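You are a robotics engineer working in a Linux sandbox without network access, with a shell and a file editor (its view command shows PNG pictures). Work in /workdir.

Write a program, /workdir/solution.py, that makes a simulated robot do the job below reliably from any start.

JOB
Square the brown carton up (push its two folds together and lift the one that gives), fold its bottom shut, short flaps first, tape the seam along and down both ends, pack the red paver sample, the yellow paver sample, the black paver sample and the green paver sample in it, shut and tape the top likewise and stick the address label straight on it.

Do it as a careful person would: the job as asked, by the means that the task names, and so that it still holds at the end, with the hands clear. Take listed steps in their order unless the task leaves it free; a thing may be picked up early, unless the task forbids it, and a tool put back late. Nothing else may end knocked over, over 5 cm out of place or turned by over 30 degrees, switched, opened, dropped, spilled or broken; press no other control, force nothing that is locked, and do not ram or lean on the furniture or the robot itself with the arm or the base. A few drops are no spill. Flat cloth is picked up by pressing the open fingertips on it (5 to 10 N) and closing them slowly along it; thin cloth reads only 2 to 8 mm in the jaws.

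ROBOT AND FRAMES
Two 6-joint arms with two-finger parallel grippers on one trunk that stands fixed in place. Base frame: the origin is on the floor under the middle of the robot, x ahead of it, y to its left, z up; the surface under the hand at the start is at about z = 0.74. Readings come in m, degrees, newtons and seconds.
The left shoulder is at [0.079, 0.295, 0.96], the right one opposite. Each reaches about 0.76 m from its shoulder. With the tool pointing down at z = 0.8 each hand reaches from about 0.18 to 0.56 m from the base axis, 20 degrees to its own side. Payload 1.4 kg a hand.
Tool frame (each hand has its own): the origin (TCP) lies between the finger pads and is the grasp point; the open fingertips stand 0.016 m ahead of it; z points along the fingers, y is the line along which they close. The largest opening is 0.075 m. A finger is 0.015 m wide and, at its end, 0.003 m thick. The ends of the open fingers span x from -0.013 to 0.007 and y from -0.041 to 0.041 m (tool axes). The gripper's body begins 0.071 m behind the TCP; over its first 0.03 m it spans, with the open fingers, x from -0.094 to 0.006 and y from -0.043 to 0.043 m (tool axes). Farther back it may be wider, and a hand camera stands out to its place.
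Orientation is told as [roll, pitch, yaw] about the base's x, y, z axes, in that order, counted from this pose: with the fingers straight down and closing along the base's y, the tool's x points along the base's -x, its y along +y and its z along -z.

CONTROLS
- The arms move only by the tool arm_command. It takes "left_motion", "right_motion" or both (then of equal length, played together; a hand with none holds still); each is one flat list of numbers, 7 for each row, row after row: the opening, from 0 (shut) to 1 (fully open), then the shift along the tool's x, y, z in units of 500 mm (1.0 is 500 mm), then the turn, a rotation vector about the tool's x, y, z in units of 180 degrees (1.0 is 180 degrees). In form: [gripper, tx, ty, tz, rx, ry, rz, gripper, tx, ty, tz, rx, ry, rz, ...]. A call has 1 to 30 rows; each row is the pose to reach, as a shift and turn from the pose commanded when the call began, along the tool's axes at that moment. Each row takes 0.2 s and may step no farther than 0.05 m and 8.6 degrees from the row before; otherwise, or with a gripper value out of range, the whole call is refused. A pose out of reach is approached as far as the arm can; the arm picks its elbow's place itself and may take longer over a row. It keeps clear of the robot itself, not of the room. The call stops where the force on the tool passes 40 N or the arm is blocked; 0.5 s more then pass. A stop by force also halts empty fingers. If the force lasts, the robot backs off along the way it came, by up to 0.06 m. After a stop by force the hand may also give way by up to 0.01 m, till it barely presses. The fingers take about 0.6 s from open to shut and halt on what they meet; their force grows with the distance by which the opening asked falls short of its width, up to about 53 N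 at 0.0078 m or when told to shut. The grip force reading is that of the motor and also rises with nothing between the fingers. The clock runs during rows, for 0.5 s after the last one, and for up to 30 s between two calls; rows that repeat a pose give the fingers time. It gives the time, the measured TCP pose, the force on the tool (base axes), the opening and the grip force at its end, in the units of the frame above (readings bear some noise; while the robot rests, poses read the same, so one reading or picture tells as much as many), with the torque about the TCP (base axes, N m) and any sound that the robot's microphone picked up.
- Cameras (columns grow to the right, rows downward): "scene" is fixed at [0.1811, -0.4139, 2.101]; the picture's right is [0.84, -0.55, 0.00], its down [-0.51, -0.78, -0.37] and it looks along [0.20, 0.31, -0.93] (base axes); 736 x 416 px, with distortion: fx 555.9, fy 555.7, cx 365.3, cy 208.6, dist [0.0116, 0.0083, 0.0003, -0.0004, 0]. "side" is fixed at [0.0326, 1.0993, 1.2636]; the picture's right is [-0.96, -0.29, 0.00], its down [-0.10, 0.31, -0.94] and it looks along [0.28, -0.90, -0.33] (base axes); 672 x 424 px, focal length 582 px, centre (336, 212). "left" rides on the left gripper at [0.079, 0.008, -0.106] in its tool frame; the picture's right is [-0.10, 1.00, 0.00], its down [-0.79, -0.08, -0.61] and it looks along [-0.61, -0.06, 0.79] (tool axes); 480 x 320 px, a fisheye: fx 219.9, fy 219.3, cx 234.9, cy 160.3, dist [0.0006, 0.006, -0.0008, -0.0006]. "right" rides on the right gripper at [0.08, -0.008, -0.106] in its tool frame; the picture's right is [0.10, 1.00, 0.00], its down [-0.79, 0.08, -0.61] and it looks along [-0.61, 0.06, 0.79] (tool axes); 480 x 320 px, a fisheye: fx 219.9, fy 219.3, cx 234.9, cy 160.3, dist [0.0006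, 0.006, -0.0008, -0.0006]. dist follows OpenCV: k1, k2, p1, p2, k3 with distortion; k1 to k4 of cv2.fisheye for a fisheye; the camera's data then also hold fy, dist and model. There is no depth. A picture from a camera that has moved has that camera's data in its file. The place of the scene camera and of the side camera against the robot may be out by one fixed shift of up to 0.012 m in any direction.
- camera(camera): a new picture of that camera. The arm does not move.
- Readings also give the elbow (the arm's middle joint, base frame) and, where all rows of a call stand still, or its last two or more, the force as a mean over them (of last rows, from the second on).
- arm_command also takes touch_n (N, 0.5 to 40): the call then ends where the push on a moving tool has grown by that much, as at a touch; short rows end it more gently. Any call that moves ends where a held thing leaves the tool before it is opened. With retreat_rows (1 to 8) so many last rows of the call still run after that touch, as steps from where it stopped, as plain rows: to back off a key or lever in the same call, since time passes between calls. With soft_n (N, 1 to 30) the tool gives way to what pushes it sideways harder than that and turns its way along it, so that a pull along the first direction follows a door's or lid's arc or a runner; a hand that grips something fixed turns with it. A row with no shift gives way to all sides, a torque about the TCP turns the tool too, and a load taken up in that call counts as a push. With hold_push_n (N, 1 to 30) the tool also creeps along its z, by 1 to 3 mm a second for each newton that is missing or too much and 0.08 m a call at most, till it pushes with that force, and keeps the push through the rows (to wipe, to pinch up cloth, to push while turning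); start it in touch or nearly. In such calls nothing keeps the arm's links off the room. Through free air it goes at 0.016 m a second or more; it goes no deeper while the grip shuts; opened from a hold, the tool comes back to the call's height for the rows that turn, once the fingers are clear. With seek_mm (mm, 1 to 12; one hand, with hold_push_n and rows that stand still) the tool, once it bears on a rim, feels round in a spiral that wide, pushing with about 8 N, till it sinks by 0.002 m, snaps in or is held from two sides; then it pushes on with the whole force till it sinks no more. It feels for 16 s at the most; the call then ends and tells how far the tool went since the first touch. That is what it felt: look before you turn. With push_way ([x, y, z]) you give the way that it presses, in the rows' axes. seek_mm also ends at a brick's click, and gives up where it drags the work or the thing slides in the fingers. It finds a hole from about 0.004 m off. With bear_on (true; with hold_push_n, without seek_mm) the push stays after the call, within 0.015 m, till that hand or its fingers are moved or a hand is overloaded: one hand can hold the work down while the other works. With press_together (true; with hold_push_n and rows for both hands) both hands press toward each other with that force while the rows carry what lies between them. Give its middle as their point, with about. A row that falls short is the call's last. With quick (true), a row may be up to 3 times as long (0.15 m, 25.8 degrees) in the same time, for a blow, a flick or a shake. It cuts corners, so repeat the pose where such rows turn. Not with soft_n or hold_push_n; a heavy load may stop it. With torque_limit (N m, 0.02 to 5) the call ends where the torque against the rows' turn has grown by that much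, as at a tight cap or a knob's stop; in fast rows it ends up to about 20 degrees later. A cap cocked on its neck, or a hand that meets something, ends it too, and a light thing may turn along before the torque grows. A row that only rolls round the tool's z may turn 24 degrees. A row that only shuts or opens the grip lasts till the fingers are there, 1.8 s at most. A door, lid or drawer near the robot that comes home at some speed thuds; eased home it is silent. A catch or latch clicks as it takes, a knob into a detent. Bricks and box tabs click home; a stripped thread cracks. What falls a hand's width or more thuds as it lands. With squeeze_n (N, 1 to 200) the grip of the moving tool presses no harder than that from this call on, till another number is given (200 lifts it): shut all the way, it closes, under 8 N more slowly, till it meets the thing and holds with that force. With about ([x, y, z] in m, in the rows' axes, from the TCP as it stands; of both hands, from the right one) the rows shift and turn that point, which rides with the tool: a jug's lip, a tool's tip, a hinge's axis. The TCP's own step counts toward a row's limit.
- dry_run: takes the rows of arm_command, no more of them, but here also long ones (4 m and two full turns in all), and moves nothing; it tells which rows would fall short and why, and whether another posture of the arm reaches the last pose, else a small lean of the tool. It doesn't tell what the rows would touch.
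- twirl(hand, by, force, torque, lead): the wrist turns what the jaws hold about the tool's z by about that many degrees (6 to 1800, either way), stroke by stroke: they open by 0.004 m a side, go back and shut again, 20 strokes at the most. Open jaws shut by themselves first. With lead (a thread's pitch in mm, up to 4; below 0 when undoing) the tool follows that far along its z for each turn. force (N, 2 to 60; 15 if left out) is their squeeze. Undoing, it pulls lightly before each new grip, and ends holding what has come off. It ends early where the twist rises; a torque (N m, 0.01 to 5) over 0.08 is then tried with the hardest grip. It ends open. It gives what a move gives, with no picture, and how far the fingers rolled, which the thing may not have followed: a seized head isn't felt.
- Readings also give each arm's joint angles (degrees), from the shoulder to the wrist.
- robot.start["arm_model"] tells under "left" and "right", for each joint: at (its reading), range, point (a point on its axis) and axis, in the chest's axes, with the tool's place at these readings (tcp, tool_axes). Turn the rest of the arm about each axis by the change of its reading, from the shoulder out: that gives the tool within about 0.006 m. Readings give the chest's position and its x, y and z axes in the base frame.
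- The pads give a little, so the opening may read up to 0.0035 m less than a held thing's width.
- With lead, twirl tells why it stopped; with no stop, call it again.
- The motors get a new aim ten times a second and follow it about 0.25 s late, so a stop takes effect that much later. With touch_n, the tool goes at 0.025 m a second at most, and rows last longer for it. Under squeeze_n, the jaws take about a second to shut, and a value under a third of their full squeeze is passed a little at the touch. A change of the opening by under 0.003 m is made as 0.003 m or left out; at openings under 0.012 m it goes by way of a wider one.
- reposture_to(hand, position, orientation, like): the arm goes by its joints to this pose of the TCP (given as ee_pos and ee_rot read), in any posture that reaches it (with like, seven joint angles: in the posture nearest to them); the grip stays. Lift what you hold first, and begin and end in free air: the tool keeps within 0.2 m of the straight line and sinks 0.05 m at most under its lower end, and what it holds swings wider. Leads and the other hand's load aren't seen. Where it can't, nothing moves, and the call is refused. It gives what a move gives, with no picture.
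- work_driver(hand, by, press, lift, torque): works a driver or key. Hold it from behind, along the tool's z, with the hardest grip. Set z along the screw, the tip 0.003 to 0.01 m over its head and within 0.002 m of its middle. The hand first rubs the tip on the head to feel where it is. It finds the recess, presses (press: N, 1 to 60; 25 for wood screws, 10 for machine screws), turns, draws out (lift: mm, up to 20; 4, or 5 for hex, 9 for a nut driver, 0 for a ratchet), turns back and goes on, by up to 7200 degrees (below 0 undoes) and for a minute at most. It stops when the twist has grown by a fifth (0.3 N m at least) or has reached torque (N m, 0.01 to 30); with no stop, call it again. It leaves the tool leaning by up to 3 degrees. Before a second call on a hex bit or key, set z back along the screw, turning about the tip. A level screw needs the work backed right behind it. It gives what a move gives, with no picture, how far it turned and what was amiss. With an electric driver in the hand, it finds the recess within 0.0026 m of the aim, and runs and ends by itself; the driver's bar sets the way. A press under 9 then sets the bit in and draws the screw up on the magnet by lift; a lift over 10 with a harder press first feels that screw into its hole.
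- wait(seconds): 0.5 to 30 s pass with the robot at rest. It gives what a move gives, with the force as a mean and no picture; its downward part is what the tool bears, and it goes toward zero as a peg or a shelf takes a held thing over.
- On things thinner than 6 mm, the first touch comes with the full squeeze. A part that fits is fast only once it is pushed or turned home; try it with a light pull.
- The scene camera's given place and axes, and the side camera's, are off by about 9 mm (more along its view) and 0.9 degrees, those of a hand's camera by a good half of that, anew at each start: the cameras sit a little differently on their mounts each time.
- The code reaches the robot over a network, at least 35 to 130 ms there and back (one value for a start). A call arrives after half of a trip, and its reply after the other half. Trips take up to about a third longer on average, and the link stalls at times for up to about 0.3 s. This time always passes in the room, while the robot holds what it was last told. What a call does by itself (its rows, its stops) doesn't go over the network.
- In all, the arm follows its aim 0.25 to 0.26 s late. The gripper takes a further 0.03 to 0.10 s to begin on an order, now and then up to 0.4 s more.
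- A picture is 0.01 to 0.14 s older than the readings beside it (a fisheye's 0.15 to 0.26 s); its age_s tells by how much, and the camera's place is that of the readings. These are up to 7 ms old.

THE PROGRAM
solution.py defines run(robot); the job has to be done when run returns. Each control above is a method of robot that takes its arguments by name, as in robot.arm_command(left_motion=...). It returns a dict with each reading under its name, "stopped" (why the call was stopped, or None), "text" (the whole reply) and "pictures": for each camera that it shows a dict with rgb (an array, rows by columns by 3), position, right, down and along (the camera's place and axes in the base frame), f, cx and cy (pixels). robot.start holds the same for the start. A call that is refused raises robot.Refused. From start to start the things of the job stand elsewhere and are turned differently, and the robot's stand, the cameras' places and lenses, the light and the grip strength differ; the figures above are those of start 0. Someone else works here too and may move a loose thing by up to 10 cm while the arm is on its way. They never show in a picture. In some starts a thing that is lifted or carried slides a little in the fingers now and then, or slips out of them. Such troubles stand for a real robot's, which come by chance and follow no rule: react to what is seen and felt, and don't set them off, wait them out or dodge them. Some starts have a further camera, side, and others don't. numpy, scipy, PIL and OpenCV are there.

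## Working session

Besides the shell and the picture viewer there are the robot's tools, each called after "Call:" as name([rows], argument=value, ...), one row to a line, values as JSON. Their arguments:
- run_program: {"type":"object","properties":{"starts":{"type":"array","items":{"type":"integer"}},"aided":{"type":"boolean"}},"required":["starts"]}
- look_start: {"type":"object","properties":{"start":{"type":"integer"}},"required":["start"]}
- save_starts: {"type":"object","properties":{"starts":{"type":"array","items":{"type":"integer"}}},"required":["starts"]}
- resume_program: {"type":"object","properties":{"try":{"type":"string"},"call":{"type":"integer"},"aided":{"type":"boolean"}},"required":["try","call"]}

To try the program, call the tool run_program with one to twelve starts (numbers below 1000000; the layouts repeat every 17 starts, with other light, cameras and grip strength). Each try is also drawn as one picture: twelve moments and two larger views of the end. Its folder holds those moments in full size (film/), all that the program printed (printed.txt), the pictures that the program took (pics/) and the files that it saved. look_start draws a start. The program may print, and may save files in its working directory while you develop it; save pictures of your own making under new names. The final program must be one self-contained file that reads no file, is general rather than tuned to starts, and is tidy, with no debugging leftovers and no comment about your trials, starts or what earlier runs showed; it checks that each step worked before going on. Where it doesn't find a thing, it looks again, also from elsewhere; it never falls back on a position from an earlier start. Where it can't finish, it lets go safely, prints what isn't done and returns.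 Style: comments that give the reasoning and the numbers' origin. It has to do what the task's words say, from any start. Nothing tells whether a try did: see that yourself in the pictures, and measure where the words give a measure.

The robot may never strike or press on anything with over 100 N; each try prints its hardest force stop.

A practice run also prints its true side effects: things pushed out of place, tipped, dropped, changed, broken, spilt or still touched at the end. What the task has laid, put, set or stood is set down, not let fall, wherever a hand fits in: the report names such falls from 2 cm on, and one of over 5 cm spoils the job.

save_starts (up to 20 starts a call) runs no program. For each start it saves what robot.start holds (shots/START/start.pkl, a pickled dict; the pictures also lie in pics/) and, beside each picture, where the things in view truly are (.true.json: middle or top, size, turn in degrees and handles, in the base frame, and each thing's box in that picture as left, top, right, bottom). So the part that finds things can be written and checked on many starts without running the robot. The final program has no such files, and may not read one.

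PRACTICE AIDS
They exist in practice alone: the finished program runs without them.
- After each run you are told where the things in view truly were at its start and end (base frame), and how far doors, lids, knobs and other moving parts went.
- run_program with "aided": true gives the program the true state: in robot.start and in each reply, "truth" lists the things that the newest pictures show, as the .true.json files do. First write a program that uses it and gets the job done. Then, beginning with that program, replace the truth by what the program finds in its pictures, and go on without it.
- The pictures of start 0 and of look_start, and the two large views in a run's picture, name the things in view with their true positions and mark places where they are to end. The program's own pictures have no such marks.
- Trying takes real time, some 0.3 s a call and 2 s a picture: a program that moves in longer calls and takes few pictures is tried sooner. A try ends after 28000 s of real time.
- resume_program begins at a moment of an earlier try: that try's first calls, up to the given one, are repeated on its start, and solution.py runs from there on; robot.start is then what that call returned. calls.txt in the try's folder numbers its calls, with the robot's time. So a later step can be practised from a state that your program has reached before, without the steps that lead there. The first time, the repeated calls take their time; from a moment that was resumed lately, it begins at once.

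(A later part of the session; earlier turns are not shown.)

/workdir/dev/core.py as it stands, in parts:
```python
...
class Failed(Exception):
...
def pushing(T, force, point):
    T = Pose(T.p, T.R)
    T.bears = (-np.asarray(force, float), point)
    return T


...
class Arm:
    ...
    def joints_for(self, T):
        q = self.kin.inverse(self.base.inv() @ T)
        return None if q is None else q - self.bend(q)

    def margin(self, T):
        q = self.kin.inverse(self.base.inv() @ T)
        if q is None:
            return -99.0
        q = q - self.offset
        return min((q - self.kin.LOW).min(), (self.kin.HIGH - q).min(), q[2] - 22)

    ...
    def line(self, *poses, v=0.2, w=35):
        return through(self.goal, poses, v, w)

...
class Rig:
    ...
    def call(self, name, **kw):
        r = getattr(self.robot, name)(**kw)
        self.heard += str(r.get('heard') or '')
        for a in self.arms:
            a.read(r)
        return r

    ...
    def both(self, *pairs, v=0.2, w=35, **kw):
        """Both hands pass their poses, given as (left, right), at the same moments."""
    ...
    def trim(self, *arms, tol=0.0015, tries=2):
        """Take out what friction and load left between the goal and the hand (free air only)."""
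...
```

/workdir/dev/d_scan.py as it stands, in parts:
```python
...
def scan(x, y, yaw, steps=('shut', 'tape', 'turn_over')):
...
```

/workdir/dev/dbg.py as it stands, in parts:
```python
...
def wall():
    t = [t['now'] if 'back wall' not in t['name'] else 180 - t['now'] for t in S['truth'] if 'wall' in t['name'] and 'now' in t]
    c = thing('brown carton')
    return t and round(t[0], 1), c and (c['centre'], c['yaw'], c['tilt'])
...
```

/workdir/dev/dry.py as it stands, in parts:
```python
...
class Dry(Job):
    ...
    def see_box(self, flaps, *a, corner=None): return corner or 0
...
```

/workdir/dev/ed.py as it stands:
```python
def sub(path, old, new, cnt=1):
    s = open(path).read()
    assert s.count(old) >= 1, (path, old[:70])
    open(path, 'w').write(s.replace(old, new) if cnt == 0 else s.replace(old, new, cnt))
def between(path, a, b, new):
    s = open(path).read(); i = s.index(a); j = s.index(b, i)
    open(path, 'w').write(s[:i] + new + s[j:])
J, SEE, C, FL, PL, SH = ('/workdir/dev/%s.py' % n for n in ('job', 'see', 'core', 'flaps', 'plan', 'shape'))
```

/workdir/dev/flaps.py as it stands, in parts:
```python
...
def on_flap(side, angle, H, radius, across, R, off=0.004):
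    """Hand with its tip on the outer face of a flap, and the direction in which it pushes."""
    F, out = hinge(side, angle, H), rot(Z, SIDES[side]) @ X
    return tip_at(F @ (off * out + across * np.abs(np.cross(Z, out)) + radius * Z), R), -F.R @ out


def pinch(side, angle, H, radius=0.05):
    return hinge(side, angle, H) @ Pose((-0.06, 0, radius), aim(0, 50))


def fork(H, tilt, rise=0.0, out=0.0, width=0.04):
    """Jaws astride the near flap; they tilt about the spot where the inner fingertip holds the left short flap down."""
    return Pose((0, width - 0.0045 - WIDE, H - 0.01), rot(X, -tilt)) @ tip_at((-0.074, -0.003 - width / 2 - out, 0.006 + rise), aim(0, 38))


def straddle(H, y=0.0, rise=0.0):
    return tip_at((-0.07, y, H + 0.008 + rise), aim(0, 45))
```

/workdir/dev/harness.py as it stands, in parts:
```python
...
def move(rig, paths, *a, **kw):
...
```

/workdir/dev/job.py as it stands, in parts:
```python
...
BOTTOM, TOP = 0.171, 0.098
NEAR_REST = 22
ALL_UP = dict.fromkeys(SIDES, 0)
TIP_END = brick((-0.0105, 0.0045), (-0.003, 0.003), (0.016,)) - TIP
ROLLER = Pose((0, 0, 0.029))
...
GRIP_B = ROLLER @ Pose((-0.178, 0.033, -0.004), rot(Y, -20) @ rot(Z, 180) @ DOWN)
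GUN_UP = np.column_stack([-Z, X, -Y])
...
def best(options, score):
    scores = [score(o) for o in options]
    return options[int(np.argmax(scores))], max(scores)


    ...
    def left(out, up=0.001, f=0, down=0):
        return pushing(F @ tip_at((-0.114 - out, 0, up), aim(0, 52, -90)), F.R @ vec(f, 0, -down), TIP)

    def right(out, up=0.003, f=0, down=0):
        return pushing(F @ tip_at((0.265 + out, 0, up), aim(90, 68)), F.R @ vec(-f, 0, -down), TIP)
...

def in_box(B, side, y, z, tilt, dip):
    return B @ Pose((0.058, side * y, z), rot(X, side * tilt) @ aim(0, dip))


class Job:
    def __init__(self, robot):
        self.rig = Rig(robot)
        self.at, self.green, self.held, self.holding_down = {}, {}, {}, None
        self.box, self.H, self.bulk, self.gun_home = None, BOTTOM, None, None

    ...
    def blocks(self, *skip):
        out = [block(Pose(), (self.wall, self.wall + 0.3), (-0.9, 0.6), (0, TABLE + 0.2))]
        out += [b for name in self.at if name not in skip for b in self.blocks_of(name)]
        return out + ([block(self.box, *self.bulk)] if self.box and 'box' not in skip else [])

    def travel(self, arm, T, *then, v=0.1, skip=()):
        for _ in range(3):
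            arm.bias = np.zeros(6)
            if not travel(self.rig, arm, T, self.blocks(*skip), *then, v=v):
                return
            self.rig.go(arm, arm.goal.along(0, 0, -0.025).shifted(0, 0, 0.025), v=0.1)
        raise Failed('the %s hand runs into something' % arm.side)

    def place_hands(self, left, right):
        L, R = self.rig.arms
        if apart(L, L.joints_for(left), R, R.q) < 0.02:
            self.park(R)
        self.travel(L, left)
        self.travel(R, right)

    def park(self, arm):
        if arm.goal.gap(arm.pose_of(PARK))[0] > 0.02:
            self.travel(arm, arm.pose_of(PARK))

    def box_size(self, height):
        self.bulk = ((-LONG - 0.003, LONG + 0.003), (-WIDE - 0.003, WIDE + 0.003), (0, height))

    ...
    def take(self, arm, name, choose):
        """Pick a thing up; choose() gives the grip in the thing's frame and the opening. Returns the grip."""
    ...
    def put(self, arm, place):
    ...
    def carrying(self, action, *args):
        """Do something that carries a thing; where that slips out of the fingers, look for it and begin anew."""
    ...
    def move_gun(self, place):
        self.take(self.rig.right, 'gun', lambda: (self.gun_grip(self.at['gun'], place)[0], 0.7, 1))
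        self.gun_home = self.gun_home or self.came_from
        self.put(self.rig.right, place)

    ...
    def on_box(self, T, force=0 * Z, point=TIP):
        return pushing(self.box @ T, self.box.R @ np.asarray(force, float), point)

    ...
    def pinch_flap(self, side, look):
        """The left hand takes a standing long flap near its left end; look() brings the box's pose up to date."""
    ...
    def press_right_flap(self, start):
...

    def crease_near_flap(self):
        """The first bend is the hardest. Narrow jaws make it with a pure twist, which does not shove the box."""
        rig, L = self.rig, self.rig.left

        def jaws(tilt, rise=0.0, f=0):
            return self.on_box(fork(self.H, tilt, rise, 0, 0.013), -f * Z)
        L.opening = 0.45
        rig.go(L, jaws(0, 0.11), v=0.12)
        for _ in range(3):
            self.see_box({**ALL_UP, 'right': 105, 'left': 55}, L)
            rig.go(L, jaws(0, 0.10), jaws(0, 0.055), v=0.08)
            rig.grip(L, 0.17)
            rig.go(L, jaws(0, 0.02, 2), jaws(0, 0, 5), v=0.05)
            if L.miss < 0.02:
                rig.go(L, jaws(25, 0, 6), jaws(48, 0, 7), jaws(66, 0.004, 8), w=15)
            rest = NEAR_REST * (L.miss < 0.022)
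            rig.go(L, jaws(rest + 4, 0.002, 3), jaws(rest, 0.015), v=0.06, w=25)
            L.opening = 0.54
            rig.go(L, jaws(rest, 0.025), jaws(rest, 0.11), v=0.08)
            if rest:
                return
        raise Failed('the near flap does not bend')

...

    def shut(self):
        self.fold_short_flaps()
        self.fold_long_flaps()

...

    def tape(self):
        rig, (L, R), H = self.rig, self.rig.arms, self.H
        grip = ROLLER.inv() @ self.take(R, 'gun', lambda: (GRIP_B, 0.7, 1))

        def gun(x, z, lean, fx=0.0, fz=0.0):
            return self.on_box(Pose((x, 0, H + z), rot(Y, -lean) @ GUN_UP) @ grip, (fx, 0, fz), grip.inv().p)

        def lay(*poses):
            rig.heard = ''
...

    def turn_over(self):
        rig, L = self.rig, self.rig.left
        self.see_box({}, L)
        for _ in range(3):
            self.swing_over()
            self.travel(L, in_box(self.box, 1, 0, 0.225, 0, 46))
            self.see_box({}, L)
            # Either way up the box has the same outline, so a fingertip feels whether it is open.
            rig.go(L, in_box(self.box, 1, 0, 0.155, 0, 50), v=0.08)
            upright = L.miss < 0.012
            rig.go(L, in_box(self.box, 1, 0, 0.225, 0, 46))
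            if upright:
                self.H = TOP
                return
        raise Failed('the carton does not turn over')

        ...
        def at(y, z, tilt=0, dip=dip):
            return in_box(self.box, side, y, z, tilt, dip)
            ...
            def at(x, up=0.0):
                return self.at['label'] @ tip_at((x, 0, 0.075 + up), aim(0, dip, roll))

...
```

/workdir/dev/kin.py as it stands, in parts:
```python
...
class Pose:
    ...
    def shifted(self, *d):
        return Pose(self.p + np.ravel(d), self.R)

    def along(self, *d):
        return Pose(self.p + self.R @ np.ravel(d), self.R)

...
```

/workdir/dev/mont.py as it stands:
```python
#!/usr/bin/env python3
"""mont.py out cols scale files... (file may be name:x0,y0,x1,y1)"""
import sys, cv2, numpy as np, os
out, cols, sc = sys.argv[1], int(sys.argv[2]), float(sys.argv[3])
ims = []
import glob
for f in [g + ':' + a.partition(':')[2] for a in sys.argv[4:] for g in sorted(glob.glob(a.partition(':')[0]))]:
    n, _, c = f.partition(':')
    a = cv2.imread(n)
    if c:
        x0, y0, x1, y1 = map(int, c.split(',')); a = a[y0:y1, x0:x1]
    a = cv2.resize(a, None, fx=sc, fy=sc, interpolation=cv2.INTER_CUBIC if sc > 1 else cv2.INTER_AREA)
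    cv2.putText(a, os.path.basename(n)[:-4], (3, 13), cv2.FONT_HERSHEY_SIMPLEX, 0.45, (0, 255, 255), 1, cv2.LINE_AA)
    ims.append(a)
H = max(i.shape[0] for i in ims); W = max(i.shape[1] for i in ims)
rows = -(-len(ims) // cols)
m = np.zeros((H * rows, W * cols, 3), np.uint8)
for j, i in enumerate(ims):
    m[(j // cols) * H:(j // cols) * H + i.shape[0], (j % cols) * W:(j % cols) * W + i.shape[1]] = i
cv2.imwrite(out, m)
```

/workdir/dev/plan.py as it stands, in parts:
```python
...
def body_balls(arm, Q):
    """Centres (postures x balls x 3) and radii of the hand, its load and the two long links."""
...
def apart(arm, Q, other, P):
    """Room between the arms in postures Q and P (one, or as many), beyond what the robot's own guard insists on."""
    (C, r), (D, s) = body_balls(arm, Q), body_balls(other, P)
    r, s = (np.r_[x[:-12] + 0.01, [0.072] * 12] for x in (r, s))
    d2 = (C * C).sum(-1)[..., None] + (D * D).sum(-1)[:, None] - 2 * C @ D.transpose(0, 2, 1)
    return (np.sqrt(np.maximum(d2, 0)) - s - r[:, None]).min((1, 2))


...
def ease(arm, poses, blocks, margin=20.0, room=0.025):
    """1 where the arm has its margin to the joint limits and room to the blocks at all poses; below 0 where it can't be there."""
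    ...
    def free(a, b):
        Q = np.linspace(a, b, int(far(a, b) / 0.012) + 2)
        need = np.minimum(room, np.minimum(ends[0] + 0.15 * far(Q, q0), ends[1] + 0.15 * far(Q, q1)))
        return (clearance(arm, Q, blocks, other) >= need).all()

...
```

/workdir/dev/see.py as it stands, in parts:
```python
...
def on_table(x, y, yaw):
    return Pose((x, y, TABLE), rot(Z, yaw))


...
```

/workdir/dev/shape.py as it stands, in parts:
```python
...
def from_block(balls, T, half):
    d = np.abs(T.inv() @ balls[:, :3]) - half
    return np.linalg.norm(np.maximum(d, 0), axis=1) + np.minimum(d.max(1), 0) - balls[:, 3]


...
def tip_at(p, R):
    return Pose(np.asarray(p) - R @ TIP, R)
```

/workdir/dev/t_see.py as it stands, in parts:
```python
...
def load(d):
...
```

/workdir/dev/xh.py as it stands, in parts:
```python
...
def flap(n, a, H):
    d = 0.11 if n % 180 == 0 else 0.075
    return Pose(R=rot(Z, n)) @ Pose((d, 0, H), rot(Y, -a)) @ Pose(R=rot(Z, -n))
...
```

Call:
resume_program(try="077_start70", call=168, aided=true)

```text
start 70: the program ran to its end; ended at 436 s after 82 calls; force stops 0; side effects: sc gun is still touched; picture: runs/080_start70/film.png
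truly, at the start (base frame, m): brown carton middle [0.395, -0.164, 0.742], turned -66.0 degrees; paver sample middle [0.368, 0.21, 0.757], turned 87.0 degrees; brown carton inside top [0.357, -0.181, 0.818], turned -66.0 degrees; paver sample middle [0.356, 0.071, 0.757], turned -89.0 degrees; paver sample middle [0.614, -0.033, 0.757], turned 124.0 degrees; paver sample middle [0.486, 0.204, 0.757], turned 22.0 degrees; address label middle [0.583, 0.218, 0.815], turned -95.0 degrees; brown carton left wall middle [0.381, -0.132, 0.748], turned to 2.0 degrees (shut 90.0, open 0.0); brown carton left bottom flap middle [0.306, -0.165, 0.748], turned to 0.0 degrees (shut 90.0, open 0.0); brown carton front bottom flap middle [0.317, -0.199, 0.742], turned to 0.0 degrees (shut 90.0, open 0.0); brown carton left top flap middle [0.456, -0.098, 0.748], turned to 0.0 degrees (shut 90.0, open 0.0); brown carton front top flap middle [0.474, -0.128, 0.742], turned to 0.0 degrees (shut 90.0, open 0.0); brown carton back wall middle [0.457, -0.3, 0.751], turned to 178.0 degrees (shut 90.0, open 0.0); brown carton back bottom flap middle [0.378, -0.336, 0.751], turned to 0.0 degrees (shut 90.0, open 0.0); brown carton back top flap middle [0.535, -0.265, 0.751], turned to 0.0 degrees (shut 90.0, open 0.0); brown carton right wall middle [0.471, -0.333, 0.744], turned to 2.0 degrees (shut 90.0, open 0.0)
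truly, at the end (base frame, m): brown carton middle [0.305, -0.036, 0.864], turned -75.0 degrees; paver sample middle [0.368, 0.21, 0.757], turned 87.0 degrees; brown carton inside top [0.379, -0.016, 0.906], turned -75.0 degrees; paver sample middle [0.393, 0.301, 0.757], turned -90.0 degrees; paver sample middle [0.559, 0.082, 0.757], turned 125.0 degrees; paver sample middle [0.486, 0.204, 0.757], turned 22.0 degrees; address label middle [0.583, 0.218, 0.815], turned -95.0 degrees; brown carton back bottom flap middle [0.429, -0.009, 0.94], turned to 43.2 degrees (shut 90.0, open 0.0); red tape gun middle [0.416, -0.141, 1.024], turned -103.0 degrees; brown carton left bottom flap middle [0.359, 0.051, 0.909], turned to 88.8 degrees (shut 90.0, open 0.0); brown carton front bottom flap middle [0.334, -0.028, 0.935], turned to 52.9 degrees (shut 90.0, open 0.0); brown carton back wall middle [0.454, -0.002, 0.864], turned to 92.6 degrees (shut 90.0, open 0.0); brown carton right bottom flap middle [0.401, -0.09, 0.909], turned to 88.6 degrees (shut 90.0, open 0.0); brown carton left wall middle [0.35, 0.089, 0.864], turned to 87.4 degrees (shut 90.0, open 0.0); brown carton right wall middle [0.409, -0.127, 0.864], turned to 87.4 degrees (shut 90.0, open 0.0); brown carton front top flap middle [0.306, -0.036, 0.778], turned to 1.3 degrees (shut 90.0, open 0.0)
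truly, parts that move: brown carton left wall turns from 90 (shut) to 0 (open) degrees: 2 at the start, 2 to 93 on the way, 87.4 at the end; brown carton left bottom flap turns from 90 (shut) to 0 (open) degrees: 0 at the start, 0 to 107.5 on the way, 88.8 at the end; brown carton front bottom flap turns from 90 (shut) to 0 (open) degrees: 0 at the start, -0.5 to 90.3 on the way, 52.9 at the end; brown carton left top flap turns from 90 (shut) to 0 (open) degrees: 0 at the start, 0 to 0.7 on the way, 0.6 at the end; brown carton front top flap turns from 90 (shut) to 0 (open) degrees: 0 at the start, -1.3 to 3.3 on the way, 1.3 at the end; brown carton back wall turns from 90 (shut) to 0 (open) degrees: 178 at the start, 87 to 178 on the way, 92.6 at the end; brown carton back bottom flap turns from 90 (shut) to 0 (open) degrees: 0 at the start, -5.4 to 74.6 on the way, 43.2 at the end; brown carton back top flap turns from 90 (shut) to 0 (open) degrees: 0 at the start, -0.2 to 1.9 on the way, 0 at the end
FAILED 6 tape the bottom ['tape:842', 'travel:190'] Failed('the left hand cannot reach its place')
```

```bash
cd /workdir; python dev/show.py 080_start70 "STEP 5" 220
```

```text
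/workdir/runs/080_start70
[168|0] === STEP 5 fold the bottom shut long
[169|319] crease_near_flap:721 l e[2 1 -5] F[4 1 1] w34.0 r e[6 -4 -12] F[1 3 3] w46.6 | .405 -.129 -55 z864 lw88 rbf116 lbf59 Kbf-5
[172|319] FIT see_box:165 guess (.402 -.130 -56) got (.402 -.130 -56) [-5. 9.] share .98 true (.405 -.129 -55) ([.34, -.171, .864], -55.0,
[173|321] crease_near_flap:724 l e[-1 1 -1] F[-2 1 -1] w34.0 r e[6 -4 -12] F[1 2 2] w46.6 | .405 -.130 -55 z864 lw88 rbf116 lbf59 Kbf-5
[175|323] crease_near_flap:725 l e[-1 0 -1] F[-1 1 -1] w12.9 r e[6 -4 -12] F[2 3 4] w46.6 | .405 -.130 -55 z864 lw88 rbf116 lbf59 Kbf-5
[177|325] crease_near_flap:726 l e[-2 -1 -2] F[-4 1 5] w12.9 r e[6 -4 -12] F[2 4 4] w46.2 | .405 -.130 -55 z864 lw88 rbf116 lbf108 Kbf-5
[179|331] crease_near_flap:728 l e[-2 -2 3] F[-3 -1 12] w12.2 r e[6 -4 -12] F[1 3 3] w46.2 | .406 -.128 -57 z864 lw89 rbf116 lbf90 fbf56 Kbf-5
[181|334] crease_near_flap:730 l e[0 -1 -3] F[1 -1 -1] w12.2 r e[6 -5 -12] F[1 3 4] w46.2 | .407 -.128 -58 z864 lw90 rbf116 lbf88 fbf23 Kbf-5
[183|337] crease_near_flap:732 l e[-8 -7 -22] F[1 -1 -3] w40.3 r e[1 -7 -11] F[0 2 2] w46.6 | .411 -.100 -71 z926 lw93 rbf130 lbf77 fbf13 Kbf-3
[185|338] fold_near_flap:742 l e[-3 -4 -12] F[0 0 -1] w40.3 r e[2 -7 -11] F[1 2 3] w46.2 | .408 -.103 -68 z918 lw93 rbf124 lbf72 fbf18 Kbf-5
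[188|338] FIT see_box:165 guess (.402 -.130 -56) got (.411 -.109 -70) [-8. 9.] share .97 true (.408 -.103 -68) ([.338, -.135, .888], -68.0,
[189|342] fold_near_flap:744 l e[6 0 15] F[0 0 3] w40.3 r e[4 -6 -11] F[0 3 2] w46.2 | .412 -.100 -71 z914 lw93 rbf124 lbf76 fbf20 Kbf-5
[191|344] fold_near_flap:745 l e[-3 6 -1] F[-2 1 7] w40.3 r e[4 -6 -11] F[0 1 3] w46.2 | .423 -.097 -79 z864 lw92 rbf122 lbf102 fbf22 Kbf-5
[193|348] fold_near_flap:747 l e[-3 3 0] F[-3 0 9] w40.0 r e[4 -6 -11] F[1 2 3] w46.2 | .423 -.098 -79 z864 lw92 rbf122 lbf100 fbf33 Kbf-5
[195|351] fold_near_flap:757 l e[-3 3 0] F[-3 0 9] w40.0 r e[0 2 2] F[0 0 1] w63.3 | .423 -.098 -79 z864 lw92 rbf88 lbf100 fbf33 Kbf-5
[197|353] fold_near_flap:759 l e[-2 0 -2] F[-1 2 11] w17.4 r e[-2 -2 1] F[0 -2 0] | .423 -.101 -79 z864 lw90 rbf87 lbf90 fbf53 Kbf-5
[199|355] fold_near_flap:760 l e[-1 -1 -3] F[-1 2 9] w17.4 r e[1 -1 -2] F[1 -1 -1] | .423 -.101 -79 z864 lw90 rbf87 lbf90 fbf53 Kbf-5
[201|356] fold_near_flap:760 l e[-1 -1 -2] F[0 1 10] w17.4 r e[-1 -1 -1] F[0 1 0] | .423 -.101 -79 z864 lw90 rbf87 lbf90 fbf53 Kbf-5
[203|359] fold_near_flap:761 l e[-1 1 -2] F[-1 0 2] w17.4 r e[2 3 1] F[0 -2 5] | .428 -.100 -77 z864 lw88 rbf86 lbf90 fbf59 Kbf-5
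[205|361] fold_near_flap:764 l e[0 1 -5] F[2 3 -1] w30.3 r e[2 3 1] F[0 0 8] | .430 -.100 -77 z864 lw88 rbf86 lbf90 fbf57 Kbf-5
[207|364] fold_near_flap:765 l e[0 -1 0] F[0 2 1] w30.3 r e[2 4 2] F[-2 -1 6] | .432 -.097 -77 z864 lw87 rbf86 lbf89 fbf62 Kbf-5
[209|366] fold_near_flap:767 r e[4 5 1] F[0 1 11] | .432 -.097 -77 z864 lw87 rbf90 lbf90 fbf90 Kbf-5
[211|368] G:788 l e[-1 -2 3] F[-5 -5 -4] w52.5 r e[4 5 1] F[1 1 10]
[213|368] FIT see_box:165 guess (.411 -.109 -70) got (.429 -.100 -78) [-6. 9.] share .99 true (.432 -.097 -77) ([.356, -.111, .864], -77.0,
[214|371] G:790 l e[-1 0 -11] F[6 6 2] w52.5 r e[3 5 1] F[0 1 10]
[215|372] G:791 l e[0 -1 -11] F[5 6 1] w2.6 r e[3 5 1] F[1 1 11]
[216|378] G:794 l e[-5 2 -4] F[-1 1 6] w2.6 r e[3 5 1] F[0 1 11]
[217|380] G:797 l e[-7 -1 -9] F[-1 0 0] w2.6 r e[4 5 2] F[0 1 10]
[218|381] G:798 l e[-7 0 -8] F[0 1 0] w22.6 r e[4 5 2] F[0 1 11]
[219|383] G:799 l e[-1 -1 6] F[-2 0 0] w22.6 r e[4 5 2] F[0 1 11]
[220|385] G:804 l e[-1 -2 7] F[-2 -2 0] w44.8 r e[4 5 2] F[-1 1 12]
[221|388] G:805 l e[-5 12 3] F[0 0 13] w45.1 r e[4 5 2] F[0 0 11]
[222|390] G:806 l e[-5 12 1] F[-1 1 18] w45.5 r e[0 0 0] F[0 -1 1] | .423 -.095 -76 z864 lw89 rbf89 lbf89 fbf73 Kbf74
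[225|391] checkpoint 06 call 225 real 223
[225|391] === STEP 6 tape the bottom
[226|398] take:274 l e[-5 12 1] F[-1 1 17] w45.5 r e[0 -3 4] F[-4 -1 0] w52.9
[228|398] SEE gun True (0.538 -0.547 40) err[-8, 1]), 0, 'tilt', 0) share 0.96
[229|400] take:278 l e[-5 12 1] F[-1 1 18] w45.5 r e[2 0 2] F[4 1 1] w52.9
[230|401] take:279 l e[-5 12 1] F[-1 0 18] w45.5 r e[-1 0 2] F[-1 -1 0] w52.9
[231|402] take:279 l e[-5 12 1] F[-1 1 18] w45.5 r e[0 0 1] F[-2 0 1] w52.9
[232|404] take:281 l e[-5 12 1] F[0 0 17] w45.5 r e[2 0 2] F[0 -1 1] w52.9
[233|406] take:283 l e[-5 12 1] F[0 -1 18] w45.5 r e[-1 -1 4] F[-4 -2 1] w52.9
[234|407] take:283 l e[-5 12 1] F[-2 0 18] w45.5 r e[4 0 4] F[0 1 0] w52.9
[235|409] take:284 l e[-5 12 1] F[-1 0 18] w45.5 r e[3 0 4] F[1 -1 1] w21.8
[236|411] take:289 l e[-6 12 1] F[-1 0 17] w45.5 r e[0 -1 -5] F[5 1 -5] w21.8
[237|417] tape:829 l e[-5 12 1] F[-2 0 17] w45.5 r e[-1 -1 -4] F[0 0 -4] w21.8
[239|417] FIT see_box:165 guess (.429 -.100 -78) got (.423 -.095 -78) [-. 9.] share .98 true None ([.348, -.113, .864], -76.0, 90)
[240|419] tape:831 l e[-5 12 1] F[-1 -1 18] w45.5 r e[-2 1 -1] F[1 3 -2] w21.8
[241|420] tape:832 l e[-5 12 1] F[-2 1 18] w45.5 r e[-1 1 -2] F[1 3 -3] w21.8
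[242|422] tape:832 l e[-5 12 1] F[-1 0 17] w45.5 r e[0 1 -1] F[1 2 -4] w21.8
[243|424] ODD arm_command ['heard: rip']
[243|424] tape:833 l e[-5 12 1] F[-1 1 17] w45.5 r e[-3 0 -5] F[4 -1 -7] w21.8 rip
[244|427] tape:834 l e[-5 12 1] F[0 0 17] w45.5 r e[0 -1 -5] F[1 -2 -6] w21.8
[245|432] ODD arm_command ['heard: snap']
[245|432] tape:836 l e[-6 10 1] F[-1 1 17] w45.5 r e[53 -22 -49] F[9 0 -3] w21.8 snap
[246|435] tape:837 l e[-1 -1 -4] F[1 1 0] w44.8 r e[8 -18 -54] F[3 -1 -5] w21.8
[246|435] =v): | .379 -.019 -75 z864 lw87 rbf89 lbf89 fbf53 Kbf43
[250|435] end real 358
```

```bash
cd /workdir; python dev/mont.py v/a.png 3 2.2 "runs/080_start70/p18[0-7]*scene.png:250,90,490,290" "runs/080_start70/p188*left.png:120,60,360,260" "runs/080_start70/p190*scene.png:250,90,490,290"; grep -n "^18[1-3] " runs/080_start70/trace.txt | cut -c1-700
```

```text
13:181 arm_command {} time_s: 334.5; left_ee_pos: [0.2985, -0.1056, 0.935]; left_ee_rot: [-32.8, -49.1, -30.4]; left_ft_force: [-0.1, -1.0, -1.4]; left_ft_torque: [-0.06, -0.04, 0.0]; left_grip_width: 0.0122; left_grasp_force: 0.0; left_joint angles: [53.0, 12.5, 0.0, 118.6, -6.4, 75.1, 15.0]; left_elbow: [0.1059, 0.238, 1.2181]; right_ee_pos: [0.4829, -0.1966, 0.9059]; right_ee_rot: [18.0, -30.9, 35.0]; right_ft_force: [3.0, 1.2, 3.6]; right_ft_torque: [0.12, 0.06, -0.04]; right_grip_width: 0.0462; right_grasp_force: 0.9; right_joint angles: [5.0, 29.3, 0.0, 87.3, 45.2, 59.2, -30.0]; right_elbow: [0.208, -0.287, 1.1899]; left joints allow a turn about the tool's z of: [130.0, -100.0]; chest
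14:182 camera {'camera': 'scene'} taken
15:183 arm_command {} time_s: 337.1; left_ee_pos: [0.3196, -0.0819, 1.003]; left_ee_rot: [-31.2, -45.2, -32.7]; left_ft_force: [-0.3, -1.0, -3.0]; left_ft_torque: [-0.06, 0.06, -0.18]; left_grip_width: 0.0403; left_grasp_force: 0.1; left_joint angles: [47.7, 9.0, 0.0, 103.6, 17.3, 69.9, 11.2]; left_elbow: [0.1011, 0.2551, 1.221]; right_ee_pos: [0.4781, -0.1929, 0.9071]; right_ee_rot: [20.3, -30.4, 33.3]; right_ft_force: [1.4, 1.3, 2.1]; right_ft_torque: [0.25, 0.27, -0.09]; right_grip_width: 0.0466; right_grasp_force: 2.6; right_joint angles: [5.0, 29.3, 0.0, 87.3, 46.0, 58.0, -28.8]; right_elbow: [0.208, -0.287, 1.1899]; left joints allow a turn about the tool's z of: [130.0, -110.0]; chest
```

View /workdir/v/a.png

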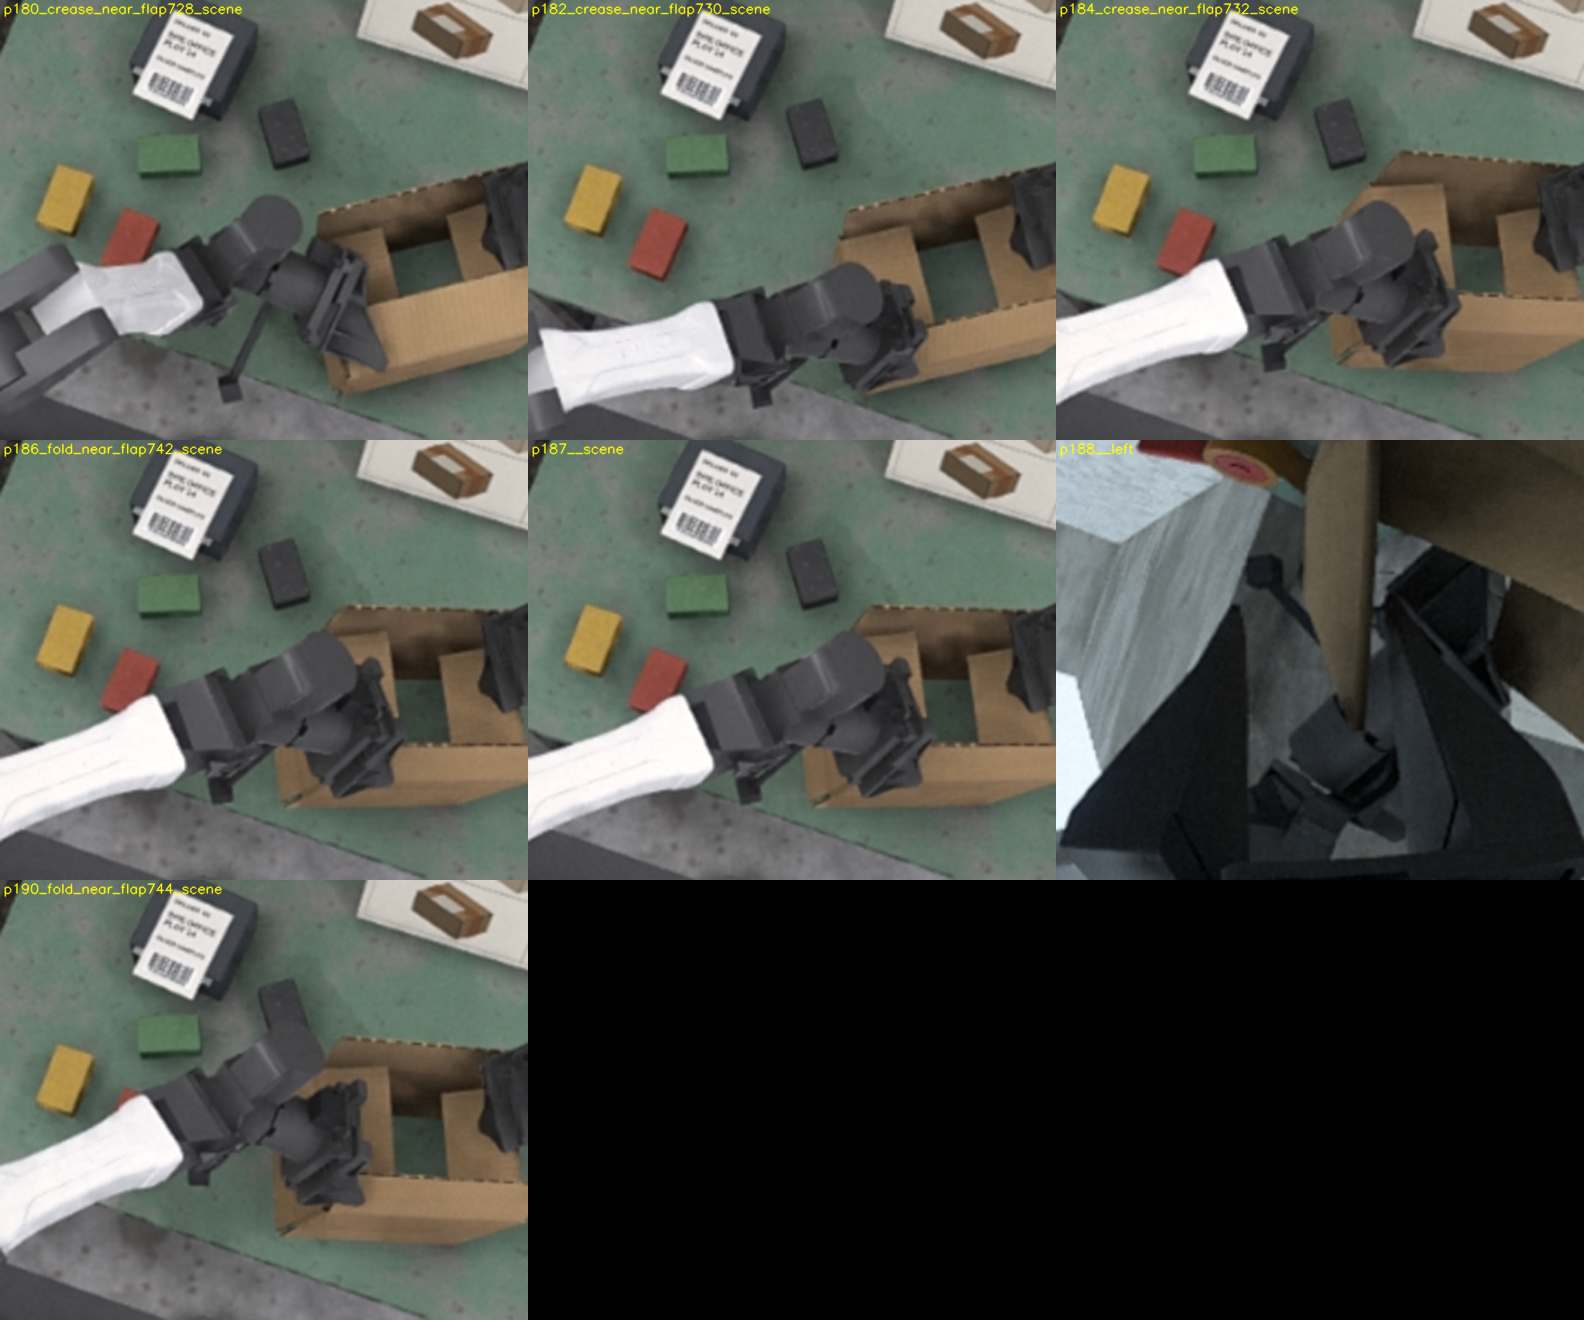

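```bash
cd /workdir/dev
cat > e1.py <<'E'
from ed import *
between(FL, 'def fork(', 'def straddle', '''def fork(H, tilt, rise=0.0, out=0.0):
    """Jaws, 0.04 m open, astride the near flap. They tilt about the spot where the inner fingertip holds the left short flap down:
    well away from the slit beside that flap, where it would wedge, and close to its hinge, where it bears hard enough not to slip."""
    return Pose((0, 0.036 - WIDE, H - 0.009), rot(X, -tilt)) @ tip_at((-0.086, -0.023 - out, 0.006 + rise), aim(0, 38))


''')
sub(J, "NEAR_REST = 22\n", "")
between(J, '    def crease_near_flap', '    def shut(self)', '''    def off_by(self, arm, T):
        """How far the hand stands from the pose T on the box, in the box's axes."""
        return self.box.inv() @ arm.at.p - T.p

    def bend_near_flap(self):
        """The left hand bends the near flap half way, while its inner finger holds the left short flap down. True if it has not slipped."""
        rig, L, H, P = self.rig, self.rig.left, self.H, self.on_box
        L.opening = 0.8
        rig.go(L, P(fork(H, 0, 0.11)), v=0.12)
        self.see_box({**ALL_UP, 'near': 8, 'right': 105, 'left': 65}, L)
        rig.go(L, P(fork(H, 0, 0.10)), P(fork(H, 0, 0.045)), v=0.08)
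        L.opening = 0.54
        rig.go(L, P(fork(H, 0, 0.035)), P(fork(H, 0, 0.012), -2 * Z), P(fork(H, 0), -9 * Z), v=0.05)
        rig.go(L, P(fork(H, 25), -10 * Z), P(fork(H, 55), -10 * Z), w=15)
        back = [P(fork(H, 20), -5 * Z), P(fork(H, 15, 0.012)), P(fork(H, 15, 0.11, 0.005))]
        self.see_box({**ALL_UP, 'near': 42, 'right': 105, 'left': 90})
        if np.linalg.norm(self.off_by(L, fork(H, 55))) < 0.016:
            return True
        rig.go(L, *back, v=0.08, w=25)
        return False

    def take_over_near_flap(self):
        """The right hand leaves the right short flap, now caught, and presses the near flap down; true if it is down."""
        rig, (L, R), H, P, hold = self.rig, self.rig.arms, self.H, self.on_box, self.over_right_wall

        def near(angle, f=0, off=0.004):
            """A flat hand meets the flap with the tip's rough corner. A push flatter than 0.3 : 1 would shove the box, a steeper one slip."""
            return P(on_flap('near', angle, H, 0.054, 0.045, aim(115, 33), off)[0], (0, min(0.15 + (90 - angle) / 110, 0.3) * f, -f))
        R.opening = 0.85
        rig.go(R, hold(85, 0.045, 0), hold(85, 0.045, 0).shifted(0, 0, 0.03), P(tip_at((0.085, 0.02, H + 0.1), aim(115, 42, 6))), v=0.12)
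        L.opening, R.opening = 0.24, 0
        rig.both((P(fork(H, 60), -10 * Z), near(45).shifted(0, 0, 0.06)), (P(fork(H, 66, 0, -0.002), -10 * Z), near(52, off=0.025)), v=0.12, w=15)
        rig.trim(R)
        rig.both(*[(P(fork(H, 66, 0, out), -f * Z), T) for out, f, T in ((-0.002, 10, near(57)), (-0.002, 6, near(61, 5)), (0, 2, near(63, 8)))], v=0.04)
        # The least rub would drag the box, so the jaws open and rise clear of both flaps before they leave.
        L.opening, free = 0.4, fork(H, 64, 0.004, 0.009)
        rig.both((P(free), near(63, 8.5)), v=0.02)
        rig.both((P(free.along(0, 0, -0.05)), near(66, 9)), (P(fork(H, 45, 0.03, 0.01).along(0, 0, -0.07)), near(68, 9)), v=0.1)
        if R.miss < 0.018:
            rig.go(R, near(80, 10), near(92, 13), v=0.04)
        return R.miss < 0.018

    def fold_near_flap(self):
        rig, (L, R), hold = self.rig, self.rig.arms, self.over_right_wall
        for _ in range(5):
            if self.bend_near_flap():
                if self.take_over_near_flap():
                    return
            elif not self.astray():
                continue
            # Left alone, the near flap rests at about 24 degrees and keeps the short flaps caught.
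            caught = {**ALL_UP, 'near': 24, 'right': 82, 'left': 82}
            R.opening = 0.95 * (R.opening > 0)
            rig.go(R, Pose(R.goal.p, R.goal.R), R.goal.along(0, 0, -0.03).shifted(0, 0, 0.06), v=0.1)
            self.see_box(caught, L, R)
            if self.astray():
                self.set_straight(caught)
            R.opening = 0.95
            self.travel(R, hold(40, 0.06, 0).shifted(0, 0, 0.06), hold(40, 0.055, 0, 0.012))
            self.press_right_flap(70)
            L.opening = 0.8
            self.travel(L, self.on_box(fork(self.H, 0, 0.12)))
        raise Failed('the near flap does not go down')

    def fold_far_flap(self):
        """The left hand creases the far flap, and then holds both long flaps down with a finger on each."""
        rig, (L, R), H, P = self.rig, self.rig.arms, self.H, self.on_box

        def far(angle, radius=0.05, f=0):
            return P(pinch('far', angle, H, radius), -f * Z, 0 * Z)

        def astride(y, rise, sideways=0, f=0):
            return P(straddle(H, y, rise), vec(0, -sideways, -f))
        L.opening = 0.7
        rig.go(L, L.goal.shifted(0, 0, 0.04), far(0, 0.12), v=0.12)
        self.pinch_flap('far', lambda: self.see_box({'far': -3}, L))
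        rig.go(L, *[far(a, f=3) for a in (10, 30, 50, 70)], w=18)
        rig.go(L, far(50), far(37))
        rig.grip(L, 0.3)
        rig.go(L, far(37, 0.11))
        L.opening = 0.66
        for _ in range(4):
            rig.go(L, astride(0.02, 0.085), astride(0.02, 0.055), v=0.1)
            rig.go(L, astride(0.016, 0.042, 1.5, 2), astride(0.004, 0.025, 2.5, 6), astride(0, 0.01, 1, 9), astride(0, 0, 0, 12), v=0.04)
            self.see_box({})
            if (np.abs(self.off_by(L, straddle(H))) < (0.02, 0.012, 0.012)).all():
                break
            rig.go(L, astride(0.005, 0.015, 0, 3), astride(0.02, 0.055), v=0.08)
        else:
            raise Failed('the long flaps do not lie flat')
        rig.move({R: R.line(R.goal.along(0, 0, -0.08), v=0.1), L: L.line(pushing(L.goal, -18 * Z, TIP))})
        self.box_size(H + 0.006)
        self.holding_down = L

    def fold_long_flaps(self):
        self.fold_near_flap()
        self.fold_far_flap()

''')
between(J, '    def tape(self)', '    def turn_over', '''    def lay_strip(self):
        """Roll one strip up the right wall, along the seam and down the left wall. The roller lays tape only where it
        presses with 4 N or more, and the tape is heard to rip off the roll; self.laid collects the parts that have been heard."""
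        rig, (L, R), H = self.rig, self.rig.arms, self.H
        if ease(R, [self.at['gun'] @ GRIP_B], self.blocks('gun'), 12) < 0.2:
            self.move_gun(self.gun_spot)
        grip = ROLLER.inv() @ self.take(R, 'gun', lambda: (GRIP_B, 0.7, 1))

        def gun(x, z, lean, fx=0.0, fz=0.0):
            return self.on_box(Pose((x, 0, H + z), rot(Y, -lean) @ GUN_UP) @ grip, (fx, 0, fz), grip.inv().p)

        def lay(part, *poses):
            rig.heard = ''
            if not rig.go(R, *poses, v=0.04) and R.miss < 0.02 and 'rip' in rig.heard:
                self.laid.add(part)

        def steady(azimuth):
            return tip_at((-0.09, 0.063, H + 0.005), aim(azimuth, 20, -85))

        def room(azimuth):
            T = self.box @ steady(azimuth)
            reach = ease(L, [T, T.shifted(0, 0, 0.03)], [], 12)
            return reach if reach < 0.3 else min(reach, 1 + apart(L, L.joints_for(T), R, R.joints_for(gun(-0.135, -0.04, 46)))[0] / 0.03)
        if self.holding_down:
            self.travel(R, gun(0.165, -0.034, 3))
            self.see_box({}, R)
            rig.go(R, gun(0.145, -0.034, 3), v=0.05)
            rig.trim(R)
            lay('right wall', gun(0.127, -0.034, 3), gun(0.124, -0.034, 3, -5.5), gun(0.124, -0.006, 3, -5.5, 1))
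            rig.go(R, gun(0.127, 0.002, 4, -1, 1), gun(0.128, 0.028, 8), v=0.05)      # well clear of the rim, at which the roller could jam
            rig.trim(R, tol=0.005)
            lay('right half', gun(0.102, 0.026, 15), gun(0.102, 0.013, 15), gun(0.102, 0.013, 15, 0, -7), gun(0.02, 0.013, 15, -0.5, -7))
            if len(self.laid) < 2:
                rig.go(R, Pose(R.goal.p, R.goal.R), gun(0.12, 0.08, 10), v=0.1)
                return self.put(R, self.gun_spot)
            rig.go(L, Pose(L.goal.p, L.goal.R), L.goal.along(0, 0, -0.05), v=0.08)
            self.holding_down = None
        else:
            self.travel(R, gun(0.02, 0.06, 15))
            self.see_box({}, R)
            rig.go(R, gun(0.02, 0.013, 15), gun(0.02, 0.013, 15, -0.5, -7), v=0.05)
        # The empty box would slide from the roller at the left wall, so the left hand presses on it, if it has room beside the right one.
        azimuth, easy = best((-55, -45, -35), room)
        steadied, L.opening = H == BOTTOM and easy > 0.3, 0
        if steadied:
            self.travel(L, self.on_box(steady(azimuth).shifted(0, 0, 0.03)), self.on_box(steady(azimuth)), self.on_box(steady(azimuth), -12 * Z), v=0.05)
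        else:
            self.park(L)
        lay('left half', gun(0, 0.013, 20, -0.5, -6.5), gun(-0.1, 0.013, 36, -0.5, -6.5))
        if not rig.go(R, gun(-0.106, 0.016, 37, 0, -1), gun(-0.134, 0.016, 40), v=0.04) and (steadied or H == TOP):
            lay('left wall', gun(-0.134, -0.016, 45), gun(-0.124, -0.016, 45, 2), gun(-0.122, -0.016, 45, 6), gun(-0.122, -0.04, 46, 6, -0.3))
            rig.go(R, R.goal.shifted(-0.013 * self.box.R[:, 0]), v=0.05)
        if steadied:
            rig.go(L, self.on_box(steady(azimuth)), self.on_box(steady(azimuth).along(0, 0, -0.015).shifted(0, 0, 0.035)), v=0.1)
            self.park(L)
        # Drawn 0.085 m away from where it last stuck, the tape snaps on the blade.
        rig.go(R, R.goal.shifted(-0.085 * self.box.R[:, 0] + 0.01 * Z), gun(-0.22, 0.05, 36), v=0.07)
        self.put(R, self.gun_spot)

    def tape(self):
        self.laid = set()
        for _ in range(3):
            self.carrying(self.lay_strip)
            if len(self.laid) == 4:
                return
            if self.H == BOTTOM and not self.holding_down:
                self.see_box({})
                self.set_straight({})
        raise Failed('the tape does not stick all along')

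    # ---- Moving the empty box ----

    def clasp(self, y, force):
        """A fingertip on each end wall."""
        self.rig.left.opening = self.rig.right.opening = 0
        self.place_hands(*end_tips(self.box, y, 0.087, 0.03))
        self.rig.both(end_tips(self.box, y, 0.087, 0.015))
        self.rig.trim(*self.rig.arms)
        self.rig.both(end_tips(self.box, y, 0.087, 0.002), end_tips(self.box, y, 0.087, 0, force), v=0.04)

    def astray(self):
        d, turn = self.box.gap(self.spot)
        return self.H == BOTTOM and (d > 0.035 or turn > 8)

    def set_straight(self, flaps):
        self.clasp(0, 5)
        self.rig.both(end_tips(self.spot, 0, 0.087, 0, 5), end_tips(self.spot, 0, 0.087), end_tips(self.spot, 0, 0.087, 0.03), v=0.04, w=12)
        self.box = self.spot
        self.see_box(flaps, *self.rig.arms)

    def swing_over(self):
        """Between two fingertips below and beside its centre of mass (0.11 m up), the box swings over by its own weight."""
        rig, end = self.rig, self.upright_spot
        self.clasp(-0.017, 8)
        rig.both(end_tips(self.box, -0.017, 0.158, 0, 8), v=0.04)
        rig.call('wait', seconds=1.5)
        # It hangs some 35 degrees short of upright, so it is rolled flat over the edge that lands first.
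        rig.both(end_tips(end, -0.06, 0.155, 0, 8), v=0.06, w=15)
        rig.both(*[end_tips(end, y, z, 0, 8) for y, z in ((-0.06, 0.116), (-0.03, 0.112), (0, 0.096), (0.017, 0.078))], v=0.04)
        rig.both(end_tips(end, 0.017, 0.08), end_tips(end, 0.017, 0.082, 0.03), v=0.05)
        self.box = end
        self.box_size(TOP + FLAP)
        self.park(rig.right)

''')
sub(J, '''def in_box(''', '''def end_tips(B, y, z, out=0.0, f=0.0):
    """Shut fingertips at the box's two end walls; a tip touches with its corner, 0.008 m nearer than its middle."""
    return [pushing(B @ tip_at((s * (0.116 + out), y + 0.008, z), R), B.R @ vec(-s * f, 0, 0), TIP) for s, R in ((-1, aim(12, 50, -95)), (1, aim(135, 40, 50)))]


def in_box(''')
sub(J, "self.box, self.H, self.bulk, self.gun_home = None, BOTTOM, None, None", "self.box, self.H, self.bulk, self.gun_home, self.laid = None, BOTTOM, None, None, set()")
E
python e1.py; sed -i "s/^HELP = .*/HELP = ('look', 'travel', 'park', 'release', 'lay', 'look', 'views', 'carrying', '<lambda>', '<listcomp>', 'place_hands')/" harness.py; python dry.py 6 9; cat d_scan.py
```

```text
6 (0.42 -0.14 -55) (0.47 -0.15 -80) (0.54 -0.54 40) t 670 cpu 24 puts 4 nudges 0 slides 3 lay_strip:873fix=6 lay_strip:878fix=4 
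9 (0.41 -0.14 -55) (0.45 -0.09 -70) (0.42 -0.45 55) t 694 cpu 31 puts 5 nudges 0 slides 3 slide_carton:516l=9 slide_carton:520l=9 take:285fix=6 lay_strip:872fix=8 lay_strip:873fix=4 lay_strip:878fix=3 
from dry import *
def scan(x, y, yaw, steps=('shut', 'tape', 'turn_over')):
    bot = Bot(pickle.load(open('/workdir/shots/9/start.pkl', 'rb'))); j = Dry(bot); j.lay = 9; bot.job, bot.rig = j, j.rig; watch(j, bot)
    j.survey(); j.wall, j.edge = 0.9, 0.2; j.at = {'gun': on_table(0.45, -0.5, 45)}; j.gun_spot = j.at['gun']; j.spot = j.box = on_table(x, y, yaw); j.corner = 90; j.box_size(BOTTOM + FLAP); err = ''
    try:
        for s in steps: getattr(j, s)()
    except Failed as e: err = str(e)[:40]
    bad = {}
    for n, m, gap, t, g in bot.seen:
        n = n.replace('fold_', '').replace('_flaps', '').replace('_flap', '')
        for k, v, lim in [(s[0], v, 12) for s, v in m.items()] + [('gap', int(gap * 1000) - 12, 14), ('fix', int(g * 1000), 0)]:
            if v < lim: bad[n.split(':')[0] + '.' + k] = min((v, n.split(':')[1]), bad.get(n.split(':')[0] + '.' + k, (99,)))
    print(x, y, yaw, ' '.join(f'{k}{v[1]}={v[0]}' for k, v in bad.items()), err, flush=True)
if __name__ == '__main__':
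    for x in map(float, sys.argv[1:]):
        for y in (-0.07, -0.11, -0.15):
            for yaw in (-44, -52): scan(x, y, yaw)
```

```bash
cd /workdir/dev; cat > d_scan2.py <<'E'
from d_scan import *
for x, y, yaw in eval(sys.argv[1]): scan(x, y, yaw, ('shut', 'tape'))
E
(python d_scan2.py "[(x,y,w) for x in (0.395,0.41) for y in (-0.145,) for w in (-47,-51,-55)]" &
python d_scan2.py "[(x,y,w) for x in (0.425,0.44) for y in (-0.145,) for w in (-47,-51,-55)]"; wait)
cat > d_fix.py <<'E'
from dry import *
j = pickle.load(open('/workdir/runs/078_start70/ck_crash.pkl', 'rb'))[1]
L, R = j.rig.arms; grip = ROLLER.inv() @ GRIP_B
for H, B in ((BOTTOM, on_table(0.41, -0.145, -52)), (TOP, on_table(0.41, -0.115, -55))):
  for x, z, lean in ((-0.134, 0.016, 40), (-0.122, -0.04, 46), (-0.135, -0.04, 46), (-0.22, -0.03, 46), (-0.22, -0.03, 40), (-0.22, 0.05, 36)):
    T = B @ Pose((x, 0, H + z), rot(Y, -lean) @ GUN_UP) @ grip
    C, r = body_balls(R, R.joints_for(T)); d = from_block(np.c_[C[0], r], *PLATFORM); i = d.argmin()
    print(H, x, z, lean, 'platform', round(d[i], 3), i, len(r), C[0][i], 'table', (C[0][:, 2] - r).min() - TABLE, int(R.margin(T)))
E
python d_fix.py
```

```text
0.425 -0.145 -47 right.r665=7 the right hand cannot reach (0.5487 -0.2
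0.425 -0.145 -51 right.r677=7 right.gap680=10 
0.395 -0.145 -47 right.r665=11 right.gap680=5 left.gap698=12 
0.425 -0.145 -55 lay_strip.gap872=12 
0.44 -0.145 -47 right.r665=3 the right hand cannot reach (0.5471 -0.2
0.395 -0.145 -51  
0.44 -0.145 -51 right.r665=9 the right hand cannot reach (0.5572 -0.2
0.44 -0.145 -55 right.r677=8 lay_strip.gap872=13 
0.395 -0.145 -55  
0.41 -0.145 -47 right.r677=6 right.gap680=3 left.gap698=10 
0.41 -0.145 -51 right.gap680=13 
0.41 -0.145 -55  
0.171 -0.134 0.016 40 platform 0.05 45 57 [ 0.062 -0.278  0.992] table 0.1782551926803494 43
0.171 -0.122 -0.04 46 platform 0.05 45 57 [ 0.063 -0.274  0.992] table 0.12170437254273259 39
0.171 -0.135 -0.04 46 platform 0.05 45 57 [ 0.062 -0.273  0.992] table 0.12166778029503045 37
0.171 -0.22 -0.03 46 platform 0.05 45 57 [ 0.059 -0.264  0.992] table 0.131872126756437 29
0.171 -0.22 -0.03 40 platform 0.05 45 57 [ 0.06  -0.267  0.992] table 0.13215154917052463 33
0.171 -0.22 0.05 36 platform 0.05 45 57 [ 0.061 -0.27   0.992] table 0.21023199637095114 36
0.098 -0.134 0.016 40 platform 0.05 45 57 [ 0.064 -0.269  0.992] table 0.10542609382340296 39
0.098 -0.122 -0.04 46 platform 0.009 25 57 [ 0.19  -0.024  0.921] table 0.04876808623531714 36
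0.098 -0.135 -0.04 46 platform 0.005 25 57 [ 0.183 -0.014  0.921] table 0.048807290874774645 35
0.098 -0.22 -0.03 46 platform 0.012 25 57 [0.134 0.056 0.932] table 0.05944972844814422 28
0.098 -0.22 -0.03 40 platform 0.019 25 57 [0.141 0.045 0.939] table 0.059660103530541186 31
0.098 -0.22 0.05 36 platform 0.049 45 57 [ 0.062 -0.263  0.991] table 0.14004334775934935 34
```

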